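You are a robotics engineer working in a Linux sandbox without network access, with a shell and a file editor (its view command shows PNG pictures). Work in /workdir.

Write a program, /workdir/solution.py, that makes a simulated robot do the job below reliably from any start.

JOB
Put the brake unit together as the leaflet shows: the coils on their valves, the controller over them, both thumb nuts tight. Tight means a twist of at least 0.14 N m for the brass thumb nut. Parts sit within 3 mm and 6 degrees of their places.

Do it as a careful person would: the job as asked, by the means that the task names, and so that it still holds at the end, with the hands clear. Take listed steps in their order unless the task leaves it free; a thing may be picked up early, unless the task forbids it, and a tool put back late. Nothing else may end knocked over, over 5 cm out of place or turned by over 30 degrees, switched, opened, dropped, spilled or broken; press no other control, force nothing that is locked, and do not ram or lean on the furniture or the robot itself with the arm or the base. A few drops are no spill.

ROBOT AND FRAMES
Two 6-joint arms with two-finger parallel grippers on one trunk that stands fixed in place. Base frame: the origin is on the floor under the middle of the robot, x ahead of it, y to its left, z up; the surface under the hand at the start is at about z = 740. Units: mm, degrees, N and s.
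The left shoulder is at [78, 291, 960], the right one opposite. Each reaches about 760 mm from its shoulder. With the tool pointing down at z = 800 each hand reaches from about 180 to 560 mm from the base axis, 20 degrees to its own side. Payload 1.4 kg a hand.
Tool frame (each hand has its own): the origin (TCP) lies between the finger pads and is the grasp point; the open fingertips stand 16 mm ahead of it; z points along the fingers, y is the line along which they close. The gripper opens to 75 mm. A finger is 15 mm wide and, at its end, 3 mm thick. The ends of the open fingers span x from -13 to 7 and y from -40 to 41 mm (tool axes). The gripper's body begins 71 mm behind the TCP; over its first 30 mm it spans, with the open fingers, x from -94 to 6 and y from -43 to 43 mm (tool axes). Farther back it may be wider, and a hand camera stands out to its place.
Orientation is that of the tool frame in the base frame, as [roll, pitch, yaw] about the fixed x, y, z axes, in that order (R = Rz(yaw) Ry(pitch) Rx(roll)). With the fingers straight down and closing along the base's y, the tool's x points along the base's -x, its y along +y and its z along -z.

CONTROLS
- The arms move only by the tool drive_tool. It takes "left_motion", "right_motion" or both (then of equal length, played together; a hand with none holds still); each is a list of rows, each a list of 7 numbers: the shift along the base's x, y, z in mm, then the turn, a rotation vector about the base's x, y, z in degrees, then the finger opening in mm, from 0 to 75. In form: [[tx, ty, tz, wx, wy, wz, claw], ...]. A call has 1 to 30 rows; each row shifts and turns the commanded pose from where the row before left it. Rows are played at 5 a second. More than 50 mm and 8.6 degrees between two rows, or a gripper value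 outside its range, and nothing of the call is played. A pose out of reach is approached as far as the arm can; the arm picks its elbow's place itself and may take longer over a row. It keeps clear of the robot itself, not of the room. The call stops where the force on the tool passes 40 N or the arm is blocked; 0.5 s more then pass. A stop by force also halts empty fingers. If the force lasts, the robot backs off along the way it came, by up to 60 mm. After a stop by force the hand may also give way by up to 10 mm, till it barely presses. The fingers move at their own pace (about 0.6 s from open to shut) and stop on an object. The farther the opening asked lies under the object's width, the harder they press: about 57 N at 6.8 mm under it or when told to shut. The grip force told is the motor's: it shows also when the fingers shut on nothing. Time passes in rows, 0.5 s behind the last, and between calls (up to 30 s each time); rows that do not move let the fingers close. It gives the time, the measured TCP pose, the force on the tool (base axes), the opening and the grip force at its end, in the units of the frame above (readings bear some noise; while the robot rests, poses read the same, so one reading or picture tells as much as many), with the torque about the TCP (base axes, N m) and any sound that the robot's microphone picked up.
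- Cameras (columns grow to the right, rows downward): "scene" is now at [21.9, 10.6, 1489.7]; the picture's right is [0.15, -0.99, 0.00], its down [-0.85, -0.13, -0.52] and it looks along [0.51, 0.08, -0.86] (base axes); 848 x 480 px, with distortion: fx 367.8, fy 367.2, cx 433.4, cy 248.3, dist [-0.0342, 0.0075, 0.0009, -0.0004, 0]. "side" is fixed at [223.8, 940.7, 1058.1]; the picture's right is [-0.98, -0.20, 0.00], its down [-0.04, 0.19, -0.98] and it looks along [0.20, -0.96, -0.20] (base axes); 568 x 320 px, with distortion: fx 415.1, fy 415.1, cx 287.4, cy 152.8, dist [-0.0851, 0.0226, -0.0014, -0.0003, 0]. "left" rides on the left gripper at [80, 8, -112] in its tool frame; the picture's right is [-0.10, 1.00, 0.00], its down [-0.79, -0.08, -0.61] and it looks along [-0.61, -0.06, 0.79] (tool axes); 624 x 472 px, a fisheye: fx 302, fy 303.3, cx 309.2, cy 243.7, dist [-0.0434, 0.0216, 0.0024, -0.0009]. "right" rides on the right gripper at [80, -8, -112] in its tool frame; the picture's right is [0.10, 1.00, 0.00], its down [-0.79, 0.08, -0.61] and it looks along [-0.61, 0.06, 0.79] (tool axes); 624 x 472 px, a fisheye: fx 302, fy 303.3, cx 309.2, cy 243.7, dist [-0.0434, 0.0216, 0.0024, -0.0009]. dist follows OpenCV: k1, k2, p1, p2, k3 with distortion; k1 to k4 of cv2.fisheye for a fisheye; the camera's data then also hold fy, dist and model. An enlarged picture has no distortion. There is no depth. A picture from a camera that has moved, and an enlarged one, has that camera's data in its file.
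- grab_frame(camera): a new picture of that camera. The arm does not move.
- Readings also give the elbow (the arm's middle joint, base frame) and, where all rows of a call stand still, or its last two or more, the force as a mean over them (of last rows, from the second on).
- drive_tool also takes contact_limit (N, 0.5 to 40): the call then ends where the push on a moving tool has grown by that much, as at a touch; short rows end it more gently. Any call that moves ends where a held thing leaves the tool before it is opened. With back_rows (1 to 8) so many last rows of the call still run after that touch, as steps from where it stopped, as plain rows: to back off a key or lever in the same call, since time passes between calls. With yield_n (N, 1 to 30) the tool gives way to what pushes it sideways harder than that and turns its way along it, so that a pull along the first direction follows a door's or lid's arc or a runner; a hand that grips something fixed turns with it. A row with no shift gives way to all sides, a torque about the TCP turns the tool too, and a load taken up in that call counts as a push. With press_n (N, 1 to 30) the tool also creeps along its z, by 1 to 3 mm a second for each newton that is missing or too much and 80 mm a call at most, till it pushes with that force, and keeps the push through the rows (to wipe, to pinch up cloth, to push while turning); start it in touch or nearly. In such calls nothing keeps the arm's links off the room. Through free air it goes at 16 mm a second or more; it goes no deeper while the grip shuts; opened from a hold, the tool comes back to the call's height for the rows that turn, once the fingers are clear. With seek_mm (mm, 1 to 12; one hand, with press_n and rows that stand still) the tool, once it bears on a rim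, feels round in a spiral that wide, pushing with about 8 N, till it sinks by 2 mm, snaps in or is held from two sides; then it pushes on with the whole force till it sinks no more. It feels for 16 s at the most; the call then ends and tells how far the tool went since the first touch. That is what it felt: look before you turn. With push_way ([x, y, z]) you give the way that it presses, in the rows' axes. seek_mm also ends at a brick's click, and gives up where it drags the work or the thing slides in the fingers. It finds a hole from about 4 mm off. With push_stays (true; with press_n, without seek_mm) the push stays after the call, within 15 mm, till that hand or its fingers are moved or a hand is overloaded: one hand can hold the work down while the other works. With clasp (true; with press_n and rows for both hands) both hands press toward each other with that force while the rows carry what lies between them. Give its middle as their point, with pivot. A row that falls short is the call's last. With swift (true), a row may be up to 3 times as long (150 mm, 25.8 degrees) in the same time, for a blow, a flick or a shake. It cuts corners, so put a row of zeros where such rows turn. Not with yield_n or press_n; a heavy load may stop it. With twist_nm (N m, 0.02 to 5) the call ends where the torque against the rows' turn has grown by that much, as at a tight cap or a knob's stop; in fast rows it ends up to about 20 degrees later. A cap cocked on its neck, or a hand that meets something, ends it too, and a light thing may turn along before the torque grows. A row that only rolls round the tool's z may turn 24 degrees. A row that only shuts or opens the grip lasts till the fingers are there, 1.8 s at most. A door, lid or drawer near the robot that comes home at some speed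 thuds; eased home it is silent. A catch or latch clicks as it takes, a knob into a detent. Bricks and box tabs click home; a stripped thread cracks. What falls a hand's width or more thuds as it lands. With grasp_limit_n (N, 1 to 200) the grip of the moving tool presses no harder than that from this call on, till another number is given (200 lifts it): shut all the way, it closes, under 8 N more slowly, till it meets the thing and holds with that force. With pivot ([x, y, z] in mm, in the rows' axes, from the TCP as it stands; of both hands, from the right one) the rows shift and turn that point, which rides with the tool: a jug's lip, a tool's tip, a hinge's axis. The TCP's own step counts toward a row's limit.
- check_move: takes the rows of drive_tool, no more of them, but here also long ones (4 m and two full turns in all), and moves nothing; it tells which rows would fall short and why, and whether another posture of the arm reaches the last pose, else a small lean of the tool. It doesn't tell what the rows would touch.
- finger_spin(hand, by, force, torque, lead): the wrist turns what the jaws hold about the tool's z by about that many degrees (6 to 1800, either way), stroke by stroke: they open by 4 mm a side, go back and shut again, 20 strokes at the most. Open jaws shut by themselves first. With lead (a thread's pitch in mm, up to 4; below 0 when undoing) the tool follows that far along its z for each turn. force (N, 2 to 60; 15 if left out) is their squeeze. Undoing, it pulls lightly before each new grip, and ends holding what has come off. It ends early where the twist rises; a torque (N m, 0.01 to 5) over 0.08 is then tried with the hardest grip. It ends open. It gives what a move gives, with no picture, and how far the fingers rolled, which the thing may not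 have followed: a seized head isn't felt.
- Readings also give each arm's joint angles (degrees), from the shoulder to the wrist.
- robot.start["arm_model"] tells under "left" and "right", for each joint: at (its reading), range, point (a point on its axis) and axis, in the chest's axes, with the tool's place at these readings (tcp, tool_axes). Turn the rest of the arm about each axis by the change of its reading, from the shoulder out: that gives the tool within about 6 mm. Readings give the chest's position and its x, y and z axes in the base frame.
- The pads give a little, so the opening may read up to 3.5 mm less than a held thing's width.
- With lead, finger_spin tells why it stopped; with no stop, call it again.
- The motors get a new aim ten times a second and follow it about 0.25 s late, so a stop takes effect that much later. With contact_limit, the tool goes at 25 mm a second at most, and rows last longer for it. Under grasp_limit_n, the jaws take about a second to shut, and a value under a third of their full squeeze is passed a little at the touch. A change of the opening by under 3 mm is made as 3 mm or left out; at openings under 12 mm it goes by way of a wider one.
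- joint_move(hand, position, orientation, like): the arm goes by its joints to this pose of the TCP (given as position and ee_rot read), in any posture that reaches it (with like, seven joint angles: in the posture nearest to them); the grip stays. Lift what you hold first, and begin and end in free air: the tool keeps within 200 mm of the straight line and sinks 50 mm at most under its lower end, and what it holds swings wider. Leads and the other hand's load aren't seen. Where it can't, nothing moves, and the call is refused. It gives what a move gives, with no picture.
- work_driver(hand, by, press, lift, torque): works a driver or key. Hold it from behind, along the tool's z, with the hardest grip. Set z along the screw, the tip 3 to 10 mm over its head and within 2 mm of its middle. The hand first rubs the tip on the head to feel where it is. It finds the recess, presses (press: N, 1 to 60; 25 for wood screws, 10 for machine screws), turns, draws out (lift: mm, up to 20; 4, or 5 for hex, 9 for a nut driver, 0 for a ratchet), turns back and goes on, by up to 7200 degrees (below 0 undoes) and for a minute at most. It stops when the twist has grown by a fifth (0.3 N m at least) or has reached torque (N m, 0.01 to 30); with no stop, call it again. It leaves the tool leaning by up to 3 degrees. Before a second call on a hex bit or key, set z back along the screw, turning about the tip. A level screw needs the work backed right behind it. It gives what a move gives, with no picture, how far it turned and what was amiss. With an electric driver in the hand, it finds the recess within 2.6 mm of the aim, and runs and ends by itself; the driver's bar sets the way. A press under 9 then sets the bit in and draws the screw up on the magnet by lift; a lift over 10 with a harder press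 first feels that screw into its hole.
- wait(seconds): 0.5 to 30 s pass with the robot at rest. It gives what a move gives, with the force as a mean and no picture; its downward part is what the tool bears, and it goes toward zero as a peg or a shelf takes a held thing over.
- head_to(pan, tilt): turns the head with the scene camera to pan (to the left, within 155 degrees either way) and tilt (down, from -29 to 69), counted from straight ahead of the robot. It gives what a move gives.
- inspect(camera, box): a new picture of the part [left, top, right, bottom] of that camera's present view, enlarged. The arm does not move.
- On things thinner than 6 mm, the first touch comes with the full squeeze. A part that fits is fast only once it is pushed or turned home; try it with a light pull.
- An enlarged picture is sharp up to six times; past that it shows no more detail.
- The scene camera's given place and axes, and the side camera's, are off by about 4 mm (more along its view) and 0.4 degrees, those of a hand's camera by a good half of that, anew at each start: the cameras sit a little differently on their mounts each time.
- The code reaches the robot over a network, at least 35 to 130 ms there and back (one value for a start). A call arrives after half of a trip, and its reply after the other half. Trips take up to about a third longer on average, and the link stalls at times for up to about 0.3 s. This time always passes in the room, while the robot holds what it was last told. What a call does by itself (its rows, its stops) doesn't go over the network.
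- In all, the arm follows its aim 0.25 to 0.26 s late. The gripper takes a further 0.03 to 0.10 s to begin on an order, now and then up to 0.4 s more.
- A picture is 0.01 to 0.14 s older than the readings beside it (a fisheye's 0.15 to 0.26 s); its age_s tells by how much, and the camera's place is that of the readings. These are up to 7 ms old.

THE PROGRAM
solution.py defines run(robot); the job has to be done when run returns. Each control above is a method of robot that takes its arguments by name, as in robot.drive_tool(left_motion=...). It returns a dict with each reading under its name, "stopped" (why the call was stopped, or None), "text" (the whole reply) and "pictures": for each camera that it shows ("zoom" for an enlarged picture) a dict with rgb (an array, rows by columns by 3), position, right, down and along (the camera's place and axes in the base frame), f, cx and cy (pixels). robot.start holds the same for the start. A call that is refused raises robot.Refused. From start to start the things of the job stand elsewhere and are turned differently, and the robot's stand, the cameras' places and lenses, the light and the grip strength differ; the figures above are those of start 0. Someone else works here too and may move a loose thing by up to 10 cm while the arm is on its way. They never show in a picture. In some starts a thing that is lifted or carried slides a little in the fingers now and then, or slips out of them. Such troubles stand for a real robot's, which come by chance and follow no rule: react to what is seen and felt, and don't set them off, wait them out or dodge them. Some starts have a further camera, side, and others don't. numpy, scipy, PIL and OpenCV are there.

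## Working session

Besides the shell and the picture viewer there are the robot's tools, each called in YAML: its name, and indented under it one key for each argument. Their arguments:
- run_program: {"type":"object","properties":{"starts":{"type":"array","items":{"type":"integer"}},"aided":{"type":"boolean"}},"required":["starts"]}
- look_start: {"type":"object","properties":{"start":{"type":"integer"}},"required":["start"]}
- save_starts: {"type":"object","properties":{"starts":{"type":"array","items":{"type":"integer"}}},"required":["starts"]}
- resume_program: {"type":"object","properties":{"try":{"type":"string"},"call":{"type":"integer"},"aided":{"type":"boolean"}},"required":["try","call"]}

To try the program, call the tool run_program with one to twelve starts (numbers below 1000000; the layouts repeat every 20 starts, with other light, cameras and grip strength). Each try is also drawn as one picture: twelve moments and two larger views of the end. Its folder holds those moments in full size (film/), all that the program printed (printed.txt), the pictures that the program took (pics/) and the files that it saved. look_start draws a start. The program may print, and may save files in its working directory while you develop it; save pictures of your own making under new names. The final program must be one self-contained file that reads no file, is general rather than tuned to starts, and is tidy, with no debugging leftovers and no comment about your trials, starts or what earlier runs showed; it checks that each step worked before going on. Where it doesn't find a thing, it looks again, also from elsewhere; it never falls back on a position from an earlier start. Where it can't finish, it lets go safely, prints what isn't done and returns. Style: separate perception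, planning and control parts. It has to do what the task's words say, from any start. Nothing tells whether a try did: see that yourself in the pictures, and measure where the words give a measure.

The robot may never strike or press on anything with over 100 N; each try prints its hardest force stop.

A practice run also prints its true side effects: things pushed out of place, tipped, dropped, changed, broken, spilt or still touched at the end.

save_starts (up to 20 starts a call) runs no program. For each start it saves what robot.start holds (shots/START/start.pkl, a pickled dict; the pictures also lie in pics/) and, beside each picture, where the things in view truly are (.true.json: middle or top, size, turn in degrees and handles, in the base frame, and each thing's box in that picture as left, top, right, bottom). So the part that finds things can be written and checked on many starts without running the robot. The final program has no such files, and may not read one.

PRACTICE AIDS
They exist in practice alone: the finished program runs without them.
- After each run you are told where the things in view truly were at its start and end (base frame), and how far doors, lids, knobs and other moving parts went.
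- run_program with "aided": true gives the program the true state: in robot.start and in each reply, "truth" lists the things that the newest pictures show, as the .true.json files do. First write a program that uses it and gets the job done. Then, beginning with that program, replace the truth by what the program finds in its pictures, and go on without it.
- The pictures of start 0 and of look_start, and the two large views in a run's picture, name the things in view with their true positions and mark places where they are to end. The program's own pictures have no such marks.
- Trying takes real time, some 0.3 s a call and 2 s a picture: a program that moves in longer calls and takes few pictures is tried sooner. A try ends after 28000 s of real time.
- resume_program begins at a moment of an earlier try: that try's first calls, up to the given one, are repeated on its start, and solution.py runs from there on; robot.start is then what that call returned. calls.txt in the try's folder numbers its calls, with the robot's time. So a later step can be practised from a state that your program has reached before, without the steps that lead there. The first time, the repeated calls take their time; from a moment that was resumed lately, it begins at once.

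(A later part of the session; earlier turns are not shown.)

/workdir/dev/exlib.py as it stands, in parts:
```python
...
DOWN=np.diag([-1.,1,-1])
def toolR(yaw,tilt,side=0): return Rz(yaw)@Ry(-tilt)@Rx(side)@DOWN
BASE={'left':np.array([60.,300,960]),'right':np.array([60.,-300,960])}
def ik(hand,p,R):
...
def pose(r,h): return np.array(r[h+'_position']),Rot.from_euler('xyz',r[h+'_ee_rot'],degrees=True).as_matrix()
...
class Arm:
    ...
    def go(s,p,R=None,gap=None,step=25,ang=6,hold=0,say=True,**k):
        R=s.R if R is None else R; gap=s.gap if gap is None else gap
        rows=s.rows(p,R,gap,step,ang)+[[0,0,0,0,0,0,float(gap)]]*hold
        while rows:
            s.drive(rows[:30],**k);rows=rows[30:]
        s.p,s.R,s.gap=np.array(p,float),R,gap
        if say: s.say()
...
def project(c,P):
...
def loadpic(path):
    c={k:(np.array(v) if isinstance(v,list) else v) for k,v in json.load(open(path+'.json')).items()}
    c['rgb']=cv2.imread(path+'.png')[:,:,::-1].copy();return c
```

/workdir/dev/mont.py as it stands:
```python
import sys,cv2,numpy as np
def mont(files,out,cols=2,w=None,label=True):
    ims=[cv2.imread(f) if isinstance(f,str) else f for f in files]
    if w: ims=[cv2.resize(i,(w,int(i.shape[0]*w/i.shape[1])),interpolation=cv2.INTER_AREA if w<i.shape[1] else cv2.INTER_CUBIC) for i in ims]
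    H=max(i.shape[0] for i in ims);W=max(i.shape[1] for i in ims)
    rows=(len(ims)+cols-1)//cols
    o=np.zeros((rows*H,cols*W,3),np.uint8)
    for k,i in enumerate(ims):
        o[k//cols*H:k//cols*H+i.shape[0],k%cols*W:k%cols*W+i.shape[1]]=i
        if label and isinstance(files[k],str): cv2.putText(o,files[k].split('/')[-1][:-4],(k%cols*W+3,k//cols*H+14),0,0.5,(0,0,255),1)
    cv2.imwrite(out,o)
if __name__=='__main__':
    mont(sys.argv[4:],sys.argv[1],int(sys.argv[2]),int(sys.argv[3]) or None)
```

run_program:
  starts: [7]
  aided: true

```text
start 7: the program ran to its end; ended at 68 s after 85 calls; force stops 0; side effects: none; picture: runs/004_start7/film.png
truly, at the start (base frame, mm): yellow valve coil middle [571.0, 201.0, 759.0], turned -164.0 degrees; yellow valve coil middle [549.0, 339.0, 751.0], turned 54.0 degrees; yellow valve coil middle [446.0, 318.0, 750.0], turned -179.0 degrees; blue valve coil middle [326.0, 76.0, 751.0], turned 145.0 degrees; blue valve coil middle [663.0, -53.0, 751.0], turned 152.0 degrees; blue valve coil middle [511.0, 237.0, 759.0], turned -90.0 degrees; brake controller middle [507.0, -170.0, 772.0], turned 149.0 degrees; brass thumb nut middle [269.0, -180.0, 747.0], turned -148.0 degrees; brass thumb nut middle [386.0, -152.0, 749.0], turned -8.0 degrees; return label middle [500.0, 760.0, 815.0], turned -90.0 degrees; blue t-shirt middle [658.0, -492.0, 784.0], its own corners (two of the hem, then the upper outer ends) [[650.0, -398.0, 743.0], [677.0, -502.0, 742.0], [529.0, -411.0, 752.0], [717.0, -423.0, 741.0]], the middle of its top edge [626.0, -602.0, 744.0], 12% lying open; label feeder middle [526.0, 760.0, 777.0], turned -90.0 degrees
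truly, at the end (base frame, mm): yellow valve coil middle [571.0, 201.0, 759.0], turned -164.0 degrees; yellow valve coil middle [549.0, 339.0, 751.0], turned 54.0 degrees; yellow valve coil middle [446.0, 318.0, 750.0], turned -179.0 degrees; blue valve coil middle [326.0, 76.0, 751.0], turned 145.0 degrees; blue valve coil middle [663.0, -53.0, 751.0], turned 152.0 degrees; blue valve coil middle [511.0, 237.0, 759.0], turned -90.0 degrees; brake controller middle [507.0, -170.0, 772.0], turned 149.0 degrees; brass thumb nut middle [269.0, -180.0, 747.0], turned -148.0 degrees; brass thumb nut middle [386.0, -152.0, 749.0], turned -8.0 degrees; brake valve block middle [522.0, 10.0, 791.0], turned -90.0 degrees; short blue kit board middle [505.0, 10.0, 748.0], turned -90.0 degrees; brake unit leaflet middle [810.0, 135.0, 873.0], turned -90.0 degrees; return label middle [500.0, 760.0, 815.0], turned -90.0 degrees
 624, 3) 758.7 309.3 354.2
   zoom [260, 180, 364, 284] (624, 624, 3) 1761.2 294.9 383.1
 left t 36.1 cmd [490.  10. 870.] err [0.9 1.4 1.7] rot [ 0.09 -0.35  0.7 ] F [-5.2, 2.9, -0.4] M [0.01, -0.06, 0.06] gap 0.0 39.2 
   zoom [200, 120, 420, 340] (624, 624, 3) 758.7 309.3 354.2
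   zoom [260, 180, 364, 284] (624, 624, 3) 1761.2 294.9 383.1
 left t 39.5 cmd [430.  10. 850.] err [1.  1.  1.1] rot [-0.58 -0.01 -0.3 ] F [-5.2, 4.5, -0.4] M [-0.04, -0.01, -0.01] gap 40.1 0.0 
   zoom [200, 120, 420, 340] (624, 624, 3) 758.7 309.3 354.2
 left t 42.8 cmd [400. 200. 900.] err [-1.1  2.2 -2.5] rot [0.26 0.44 0.12] F [2.6, -2.1, 0.6] M [0.03, 0.01, 0.04] gap 40.1 0.1 
 left t 44.8 cmd [446. 318. 790.] err [-0.5  1.  -0.4] rot [ 0.2   0.3  -0.47] F [-4.0, 1.2, 1.3] M [0.03, 0.01, 0.03] gap 40.1 0.0 
   zoom [260, 140, 364, 244] (624, 624, 3) 1709.5 294.7 620.8
   zoom [200, 120, 420, 340] (624, 624, 3) 758.7 309.3 354.2
 left t 47.5 cmd [520. 339. 790.] err [-0.1  0.9  0.8] rot [0.27 0.3  0.33] F [-5.0, -0.7, 0.7] M [0.02, 0.04, 0.05] gap 40.1 0.0 
   zoom [260, 160, 364, 264] (624, 624, 3) 1739.3 294.3 503.0
   zoom [200, 120, 420, 340] (624, 624, 3) 758.7 309.3 354.2
 left t 51.7 cmd [300. 400. 950.] err [ 0.7  0.7 -3. ] rot [-0.1 -0.3  0.4] F [1.2, -0.6, -1.8] M [-0.01, -0.03, 0.05] gap 40.1 0.0 
 right t 53.9 cmd [ 300. -300.  900.] err [-0.9  0.7  0.7] rot [0.1 0.  0.4] F [-0.6, -0.2, 1.5] M [0.02, 0.01, 0.05] gap 74.9 0.2 
 right t 56.2 cmd [ 386. -152.  790.] err [0.5 0.6 1.5] rot [-0.07  0.19 -0.2 ] F [-0.4, -0.2, 0.7] M [-0.01, 0.06, -0.02] gap 40.1 0.1 
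   zoom [260, 140, 364, 244] (624, 624, 3) 1709.5 294.7 620.8
   zoom [200, 120, 420, 340] (624, 624, 3) 758.7 309.3 354.2
 right t 59.1 cmd [ 269. -180.  790.] err [ 1.3 -1.1 -0.3] rot [-0.09 -0.03  0.1 ] F [-1.7, -2.0, -0.1] M [-0.01, -0.05, 0.02] gap 40.1 0.0 
   zoom [260, 140, 364, 244] (624, 624, 3) 1709.5 294.7 620.8
   zoom [200, 120, 420, 340] (624, 624, 3) 758.7 309.3 354.2
 right t 62.4 cmd [ 400. -170.  900.] err [-0.8  0.7 -0.1] rot [ 0.   0.  -0.4] F [-1.9, -1.2, -0.2] M [-0.03, -0.01, -0.03] gap 40.1 0.0 
 right t 63.7 cmd [ 490. -170.  860.] err [-0.1 -0.2  1.2] rot [-0.47  0.15 -0.4 ] F [-5.5, -1.1, -0.8] M [-0.03, 0.01, 0.02] gap 40.1 0.1 
   zoom [200, 100, 420, 320] (624, 624, 3) 739.8 309.2 414.3
 right t 66.9 cmd [490. -20. 880.] err [0. 0. 1.] rot [ 0.06 -0.08  0.1 ] F [-6.0, -3.9, -1.5] M [0.04, -0.02, 0.01] gap 40.1 0.0 
   zoom [200, 100, 420, 320] (624, 624, 3) 739.8 309.2 414.3
```

```bash
cd /workdir; head -32 runs/004_start7/printed.txt | cut -c1-170; ls runs/004_start7/pics | grep png | tr '\n' ' '; python3 dev/mont.py view/a.png 3 0 $(ls runs/004_start7/pics/*.png | grep -v 000_ | head -6)
```

```text
 left t 3.2 cmd [400. 200. 930.] err [-0.4  1.3  0. ] rot [-0.06  0.13 -0.42] F [-3.6, 1.1, -1.6] M [0.02, 0.03, -0.01] gap 74.9 0.0 
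 left t 5.2 cmd [460.  50. 880.] err [-0.7  1.4 -0.2] rot [0.09 0.3  0.37] F [-4.6, 3.6, -0.6] M [0.02, 0.0, 0.0] gap 74.9 0.1 
 left t 5.9 cmd [460.  50. 880.] err [-0.8  1.2 -0.1] rot [0.09 0.3  0.37] F [-3.1, 1.0, 0.5] M [0.02, -0.01, 0.04] gap 74.9 0.0 
 left t 6.7 cmd [460.  50. 880.] err [-0.7  1.2 -0.1] rot [0.04 0.22 0.37] F [-3.2, 1.3, 0.2] M [0.07, 0.0, -0.02] gap 74.9 0.0 
 left t 7.5 cmd [460.  50. 880.] err [-0.7  1.2 -0.1] rot [0.04 0.22 0.37] F [-3.1, 1.6, -0.1] M [0.02, 0.01, 0.01] gap 74.9 0.0 
   zoom [200, 120, 420, 340] (624, 624, 3) 758.7 309.3 354.2
   zoom [260, 160, 364, 264] (624, 624, 3) 1739.3 294.3 503.0
   zoom [150, 100, 470, 260] (624, 624, 3) 474.8 309.9 437.1
 left t 9.6 cmd [461.  50. 880.] err [ 1.5 -0.1  1.2] rot [-0.19 -0.11  0.47] F [-3.8, 2.7, -0.6] M [-0.05, -0.01, -0.02] gap 74.9 0.0 
 left t 10.3 cmd [462.  50. 880.] err [ 0.6 -0.1  1.3] rot [-0.19 -0.11  0.47] F [-3.4, 1.5, 0.0] M [0.02, -0.03, 0.04] gap 74.9 0.1 
 left t 11.1 cmd [463.  50. 880.] err [ 1.3 -0.1  1.1] rot [-0.19 -0.11  0.27] F [-0.6, -0.8, 1.2] M [-0.01, 0.01, 0.03] gap 74.9 0.1 
 left t 11.8 cmd [464.  50. 880.] err [0.8 0.7 1.2] rot [-0.11 -0.16  0.2 ] F [1.4, -0.6, 0.2] M [0.01, 0.02, 0.01] gap 74.9 0.0 
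 left t 12.6 cmd [465.  50. 880.] err [0.7 0.6 1. ] rot [-0.17 -0.25  0.2 ] F [-2.0, 1.0, -0.2] M [0.01, -0.02, 0.0] gap 74.9 0.0 
 left t 13.4 cmd [466.  50. 880.] err [0.9 0.7 1.2] rot [-0.23 -0.33  0.2 ] F [-4.6, 1.6, 0.0] M [0.04, 0.02, 0.02] gap 74.9 0.0 
 left t 14.1 cmd [465.  50. 880.] err [1.7 0.6 1.3] rot [-0.23 -0.33  0.2 ] F [0.5, 0.0, 0.8] M [0.03, 0.0, 0.02] gap 74.9 0.1 
 left t 14.9 cmd [464.  50. 880.] err [ 0.5  1.8 -0.8] rot [0.06 0.08 0.2 ] F [3.8, -1.7, 0.4] M [0.02, -0.02, 0.02] gap 74.9 0.0 
 left t 15.7 cmd [463.  50. 880.] err [-0.2  1.9 -1.6] rot [0.11 0.16 0.1 ] F [4.2, -2.5, 0.2] M [0.01, 0.02, 0.02] gap 74.9 0.0 
 left t 16.4 cmd [462.  50. 880.] err [ 0.3  2.4 -1.6] rot [0.17 0.25 0.1 ] F [3.4, -1.6, 0.4] M [0.05, 0.04, 0.0] gap 74.9 0.1 
 left t 17.2 cmd [461.  50. 880.] err [ 0.   2.6 -1.8] rot [0.17 0.25 0.1 ] F [4.4, -3.4, 0.7] M [0.05, 0.01, -0.03] gap 74.9 0.1 
 left t 18.0 cmd [460.  50. 880.] err [ 0.7  1.9 -1.4] rot [ 0.17  0.25 -0.  ] F [3.0, -2.3, 0.2] M [0.0, 0.03, -0.02] gap 74.9 0.0 
 left t 18.7 cmd [460.  51. 880.] err [ 0.8  2.2 -1.2] rot [0.17 0.25 0.1 ] F [3.4, -2.6, -0.2] M [0.02, 0.0, -0.02] gap 74.9 0.0 
 left t 19.5 cmd [460.  52. 880.] err [-0.2  2.2 -1.9] rot [0.17 0.25 0.2 ] F [3.0, -2.9, 0.3] M [0.05, 0.02, -0.02] gap 74.9 0.1 
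 left t 20.3 cmd [460.  53. 880.] err [-0.3  2.3 -1.6] rot [0.17 0.25 0.2 ] F [3.6, -2.7, -0.8] M [0.02, -0.01, 0.02] gap 74.9 0.0 
 left t 21.0 cmd [460.  54. 880.] err [-0.4  2.3 -1.5] rot [0.17 0.25 0.3 ] F [4.2, -1.7, 0.0] M [0.04, 0.03, 0.06] gap 74.9 0.0 
 left t 21.8 cmd [460.  53. 880.] err [-0.4  2.6 -1.5] rot [0.17 0.25 0.2 ] F [-0.6, -0.1, -0.8] M [0.03, 0.0, 0.02] gap 74.9 0.0 
 left t 22.6 cmd [460.  52. 880.] err [ 0.1  2.1 -0.4] rot [0.06 0.08 0.1 ] F [-1.9, -0.3, -0.9] M [0.04, 0.01, 0.01] gap 74.9 0.1 
 left t 23.4 cmd [460.  51. 880.] err [-0.5  2.4 -0.6] rot [0.06 0.08 0.  ] F [-2.0, 1.4, -0.8] M [-0.01, -0.01, -0.02] gap 74.9 0.0 
 left t 24.2 cmd [460.  50. 880.] err [0.8 2.3 1. ] rot [-0.11 -0.16  0.  ] F [-2.3, 1.6, -0.5] M [0.03, 0.0, 0.03] gap 74.9 0.1 
 left t 24.9 cmd [460.  50. 881.] err [0.7 1.2 0.4] rot [-0.1  -0.3  -0.17] F [-2.8, 2.2, 0.3] M [-0.01, 0.0, 0.0] gap 74.9 0.2 
 left t 25.7 cmd [460.  50. 882.] err [1.8 0.2 1.3] rot [-0.21 -0.46 -0.17] F [-4.1, 3.4, -0.7] M [0.01, -0.05, -0.04] gap 74.9 0.0 
 left t 26.5 cmd [460.  50. 883.] err [2.  0.4 1.1] rot [-0.21 -0.46 -0.17] F [-4.4, 2.1, -1.2] M [-0.03, -0.02, 0.02] gap 74.9 0.1 
 left t 27.2 cmd [460.  50. 884.] err [1.5 1.2 0.1] rot [-0.1  -0.3  -0.07] F [-4.5, 1.2, -0.8] M [0.0, -0.05, 0.01] gap 74.9 0.1 
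000_left.png 000_right.png 000_scene.png 000_side.png 008_left.png 009_zoom.png 010_zoom.png 011_zoom.png 047_left.png 048_zoom.png 049_zoom.png 053_left.png 054_zoom.png 055_zoom.png 058_left.png 059_zoom.png 064_left.png 065_zoom.png 066_zoom.png 070_left.png 071_zoom.png 072_zoom.png 078_right.png 079_zoom.png 080_zoom.png 084_right.png 085_zoom.png 086_zoom.png 091_right.png 092_zoom.png 095_right.png 096_zoom.png 097_zoom.png 
```

View /workdir/view/a.png

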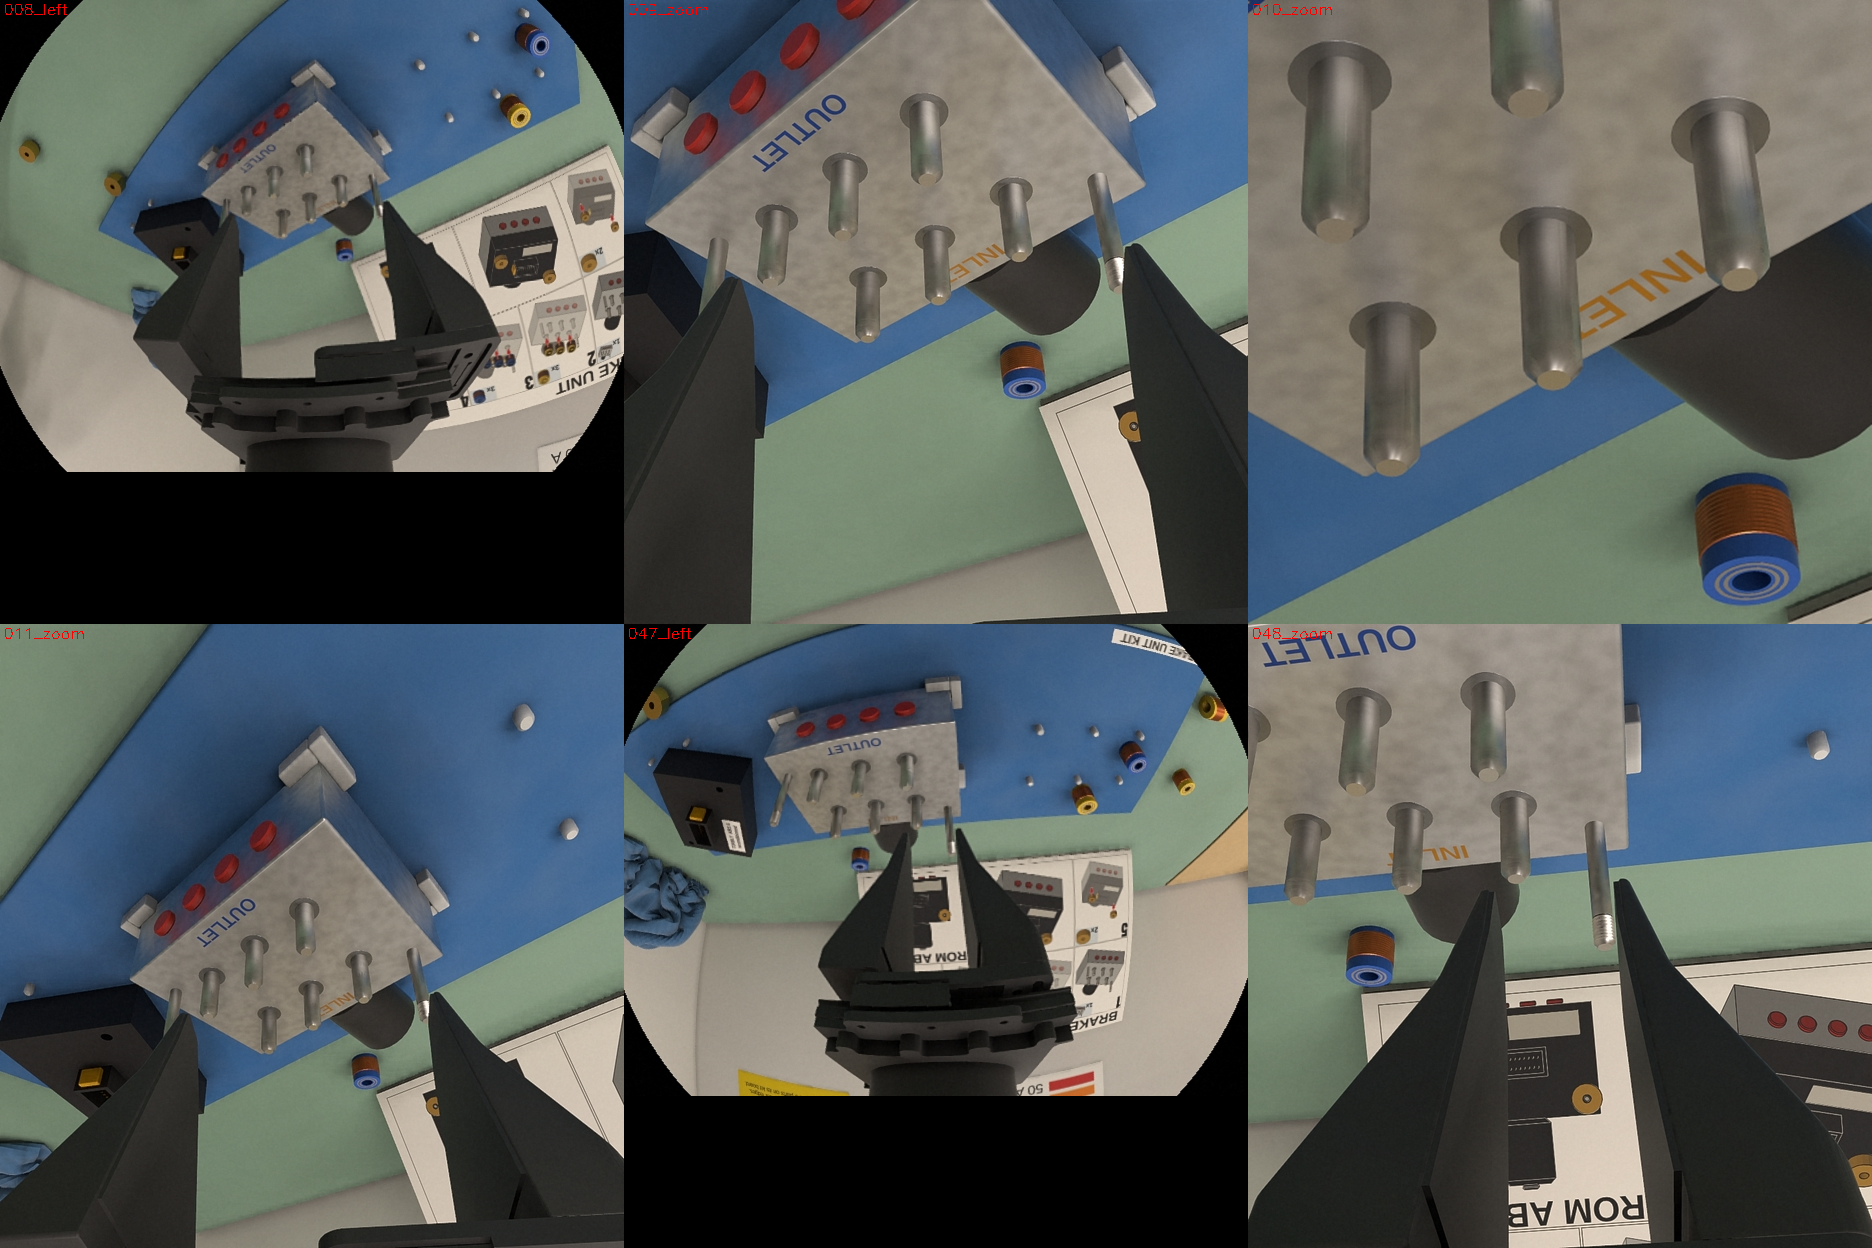

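```bash
cd /workdir; p=runs/004_start7/pics; python3 dev/mont.py view/a.png 4 480 $p/{049,055,065,071,079,085,092,097}_zoom.png
```

```text
(no output)
```

View /workdir/view/a.png

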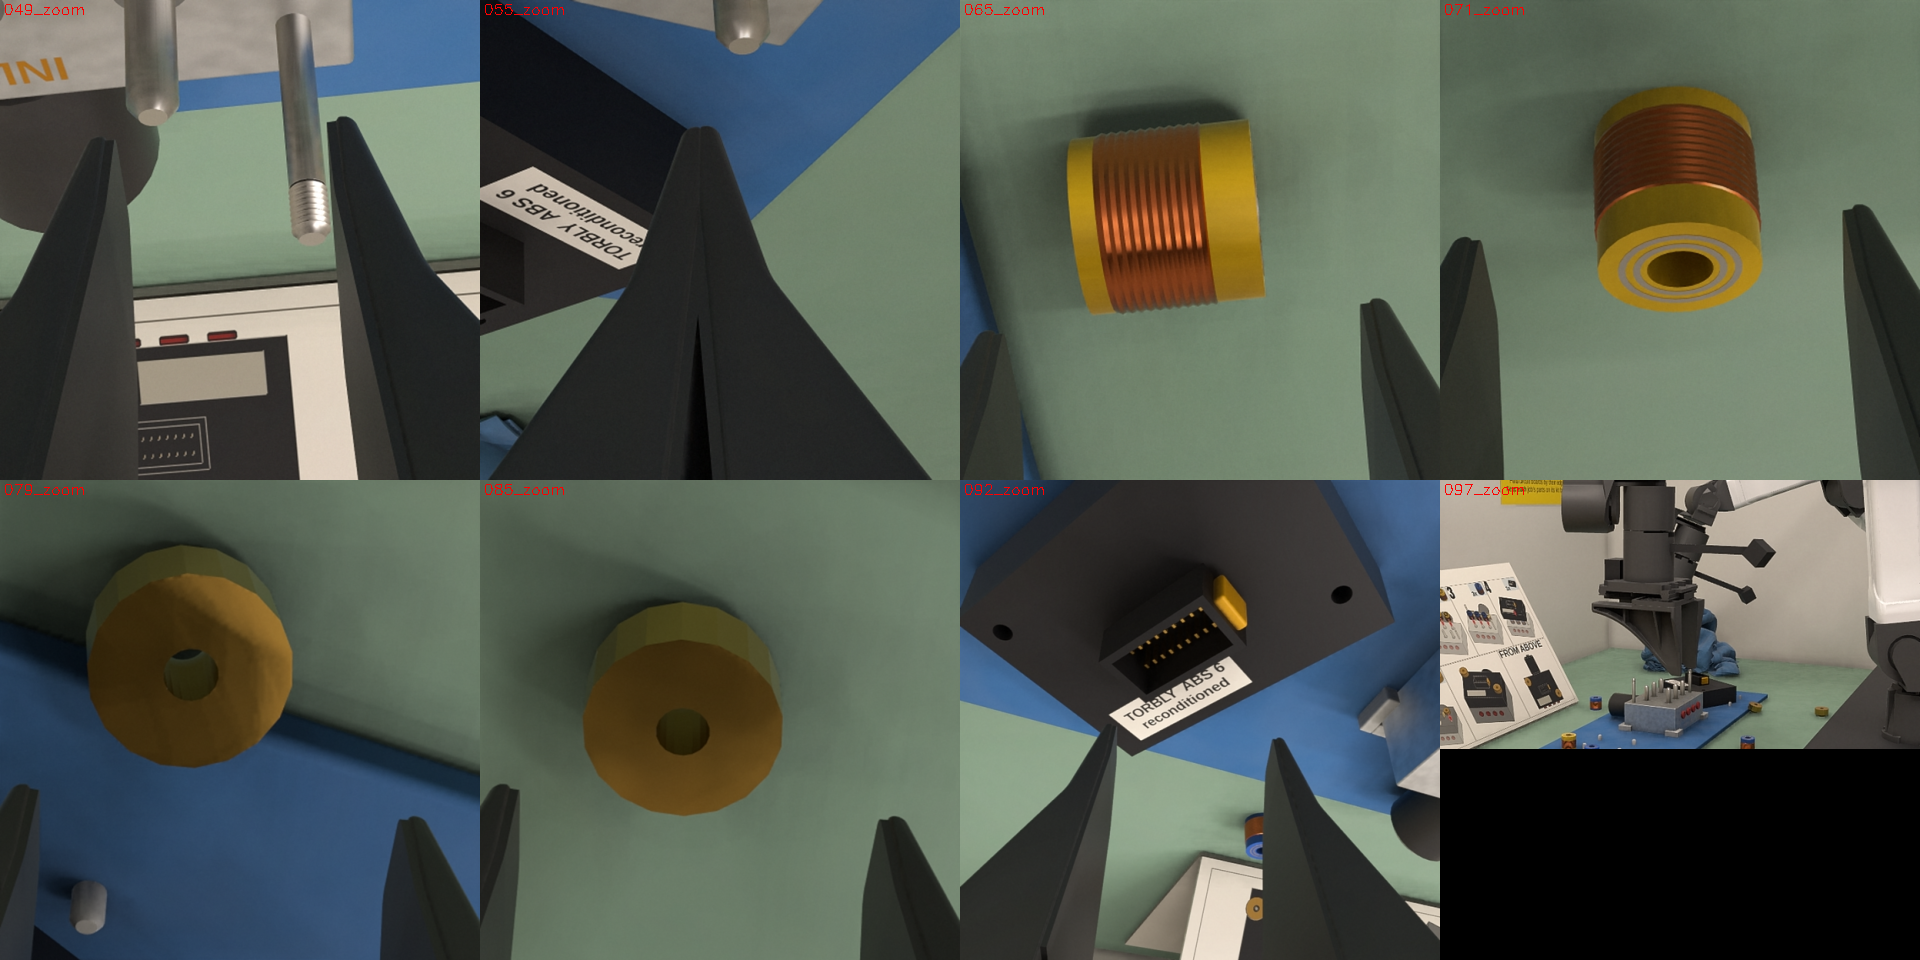

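```bash
cd /workdir
cat > dev/ba.py <<'E'
import sys; sys.path.insert(0,'dev')
from exlib import *
from scipy.optimize import least_squares
names='D vxb vxf vy vh sx1 sy1 sx2 sy2 sh px pz py'.split()
g0=np.array([92,18,-18,31,24,33,51,-25,-52,39,-49,-20,22.])
def pts(g):
    G=dict(zip(names,g));P={}
    for n,a,b in (('BL',1,1),('BR',1,-1),('FL',-1,1),('FR',-1,-1)): P[n]=[a*G['D']/2,b*62,0]
    for r,x in (('b',G['vxb']),('f',G['vxf'])):
        for i in range(3):
            P[f't{r}{i}']=[x,(1-i)*G['vy'],G['vh']];P[f'b{r}{i}']=[x,(1-i)*G['vy'],0]
    P['s1t']=[G['sx1'],G['sy1'],G['sh']];P['s1b']=[G['sx1'],G['sy1'],0]
    P['s2t']=[G['sx2'],G['sy2'],G['sh']];P['s2b']=[G['sx2'],G['sy2'],0]
    for i in range(4):P[f'p{i}']=[G['px'],(1.5-i)*G['py'],G['pz']]
    return P
obs={'runs/004_start7/pics/009_zoom':dict(FR=(22,220),BL=(521,182),BR=(233,342),tf0=(304,177),tf1=(219,234),tf2=(147,281),tb0=(394,256),tb1=(313,299),tb2=(245,337),bf0=(300,110),bf1=(220,168),bf2=(151,219),bb0=(387,191),bb1=(311,238),bb2=(244,279),s1b=(475,180),s1t=(494,288),p3=(76,132),p2=(122,90),p1=(174,44)),
'runs/003_start7/pics/006_zoom':dict(BL=(281,137),BR=(578,152),FR=(575,337),FL=(263,321),tb0=(352,154),tb1=(428,157),tb2=(503,161),tf0=(346,236),tf1=(422,240),tf2=(499,244),bb0=(353,190),bb1=(426,193),bb2=(499,197),bf0=(346,270),bf1=(421,274),bf2=(496,278),s1t=(300,101),s1b=(303,162),s2t=(558,235),s2b=(552,293),p0=(334,353),p1=(389,356),p2=(444,359),p3=(498,362)),
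'runs/004_start7/pics/011_zoom':dict(FL=(324,194),FR=(131,354),BL=(442,332),BR=(262,427)),
'runs/004_start7/pics/048_zoom':dict(BL=(380,224),tf0=(241,150),tf1=(110,164),tb0=(270,254),tb1=(159,265),tb2=(50,276),bf0=(240,69),bf1=(115,84),bb0=(266,181),bb1=(161,193),bb2=(59,204),s1t=(356,321),s1b=(347,202))}
cams=[loadpic(k) for k in obs]
def cam(c,x):
    R=Rot.from_rotvec(x[:3],degrees=True).as_matrix();d=dict(c);d['position']=c['position']+x[3:]
    for k in('right','down','along'):d[k]=R@c[k]
    return d
def res(x):
    P=pts(x[:len(g0)]);r=[]
    for i,(c,o) in enumerate(zip(cams,obs.values())):
        d=cam(c,x[len(g0)+6*i:][:6])
        r.append((project(d,np.array([P[k] for k in o])+[494,10,796])-np.array(list(o.values()))).ravel())
    return np.concatenate(r)
s=least_squares(res,np.r_[g0,np.zeros(24)],loss='soft_l1')
print(dict(zip(names,np.round(s.x,2).tolist())));print(s.x[len(g0):].reshape(-1,6),np.abs(s.fun).mean())
E
python3 dev/ba.py
```

```text
{'D': 91.24, 'vxb': 20.5, 'vxf': -19.66, 'vy': 30.31, 'vh': 25.02, 'sx1': 33.59, 'sy1': 52.04, 'sx2': -25.14, 'sy2': -52.61, 'sh': 40.88, 'px': -48.62, 'pz': -16.78, 'py': 22.19}
[[ 0.36  0.34 -0.66 -1.    4.65  3.32]
 [-0.02 -0.25 -0.05 -4.94 -5.68  7.69]
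 [-0.21 -0.01 -0.51 -2.89  6.18  2.37]
 [ 0.75  0.13 -0.38 -2.97  2.78  1.73]] 0.5546938495116999
```

```bash
cd /workdir
cat > dev/ex2.py <<'E'
def run(robot):
    A={h:Arm(robot,h) for h in('left','right')};L,R=A['left'],A['right']
    meta=[]
    def snap(cam,box,tag,a=None):
        r=robot.inspect(camera=cam,box=[int(v) for v in box]);z=r['pictures']['zoom']
        meta.append(dict(tag=tag,pic=z,truth=r.get('truth'),cam=cam,read={k:v for k,v in (a.r if a else {}).items() if k not in('pictures','text','truth')}))
    L.go([250,460,980],DOWN,say=False);R.go([250,-400,980],DOWN,say=False)
    robot.head_to(pan=0,tilt=58)
    r=robot.grab_frame(camera='scene');sc=r['pictures']['scene']
    meta.append(dict(tag='scene',pic=sc,truth=r['truth'],cam='scene'))
    T=robot.start['truth']+r['truth']
    def area(x0,x1,y0,y1):
        u=project(sc,np.array([[x,y,z] for x in(x0,x1) for y in(y0,y1) for z in(740,790)]));return [*u.min(0),*u.max(0)]
    snap('scene',area(240,700,-450,480),'all')
    T=T+(meta[-1]['truth'] or [])
    for xs in((240,480),(460,700)):
        for ys in((0,480),(-450,30)): snap('scene',area(*xs,*ys),'tile')
    things={}
    for t in T+[t for m in meta for t in m['truth'] or []]: things[(t['name'],tuple(t['centre']))]=t
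    def view(h,P,up,half,tag,dyaw=0,dt=0,gap=40):
        a=A[h];p=np.array(P,float)+[0,0,up];yaw=np.degrees(np.arctan2(*(p-BASE[h])[1::-1]))+dyaw
        for tilt in range(5,60,5):
            if ik(h,p,toolR(yaw,tilt))['d']<495:break
        Rt=toolR(yaw,tilt+dt)
        a.go([*a.p[:2],max(a.p[2],890)],say=False,step=40);a.go([*p[:2],max(p[2],890)],Rt,gap=gap,say=False,step=40,ang=8);a.go(p,hold=2,say=False)
        pp,RR=pose(a.r,h);c=robot.start['pictures'][h];p0,R0=pose(robot.start,h)
        u=project(c,p0+R0@RR.T@(np.array(P)-pp))[0]
        snap(h,[u[0]-half,max(0,u[1]-half),u[0]+half,u[1]+half],tag,a);meta[-1]['target']=P
    blk=[t for t in things.values() if 'block' in t['name']]
    for t in things.values():
        if 'coil' in t['name']: view('left',t['centre'],50,65,t['name'])
    if blk:
        b=np.array(blk[0]['centre'])+[-28,0,3]
        view('left',b,85,115,'block',gap=22);view('left',b+[0,20,0],80,115,'block',dyaw=35,dt=10,gap=22);view('left',b+[0,0,0],85,115,'block',dyaw=-40,dt=5,gap=22)
    L.go([*L.p[:2],900],say=False);L.go([250,460,980],DOWN,say=False,step=40)
    for t in things.values():
        if 'nut' in t['name']: view('right',t['centre'],50,65,t['name'])
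        if 'controller' in t['name']: view('right',t['centre'],80,115,t['name'])
    if blk:
        view('right',b,85,115,'block',gap=22);view('right',b+[0,-20,0],80,115,'block',dyaw=-35,dt=10,gap=22);view('right',b,85,115,'block',dyaw=40,dt=5,gap=22)
    for m in meta: m['pic']=dict(m['pic'],rgb=cv2.imencode('.png',m['pic']['rgb'])[1])
    pickle.dump(dict(meta=meta,things=list(things.values())),open('data.pkl','wb'))
E
cat dev/exlib.py dev/ex2.py > solution.py
```

```text
(no output)
```

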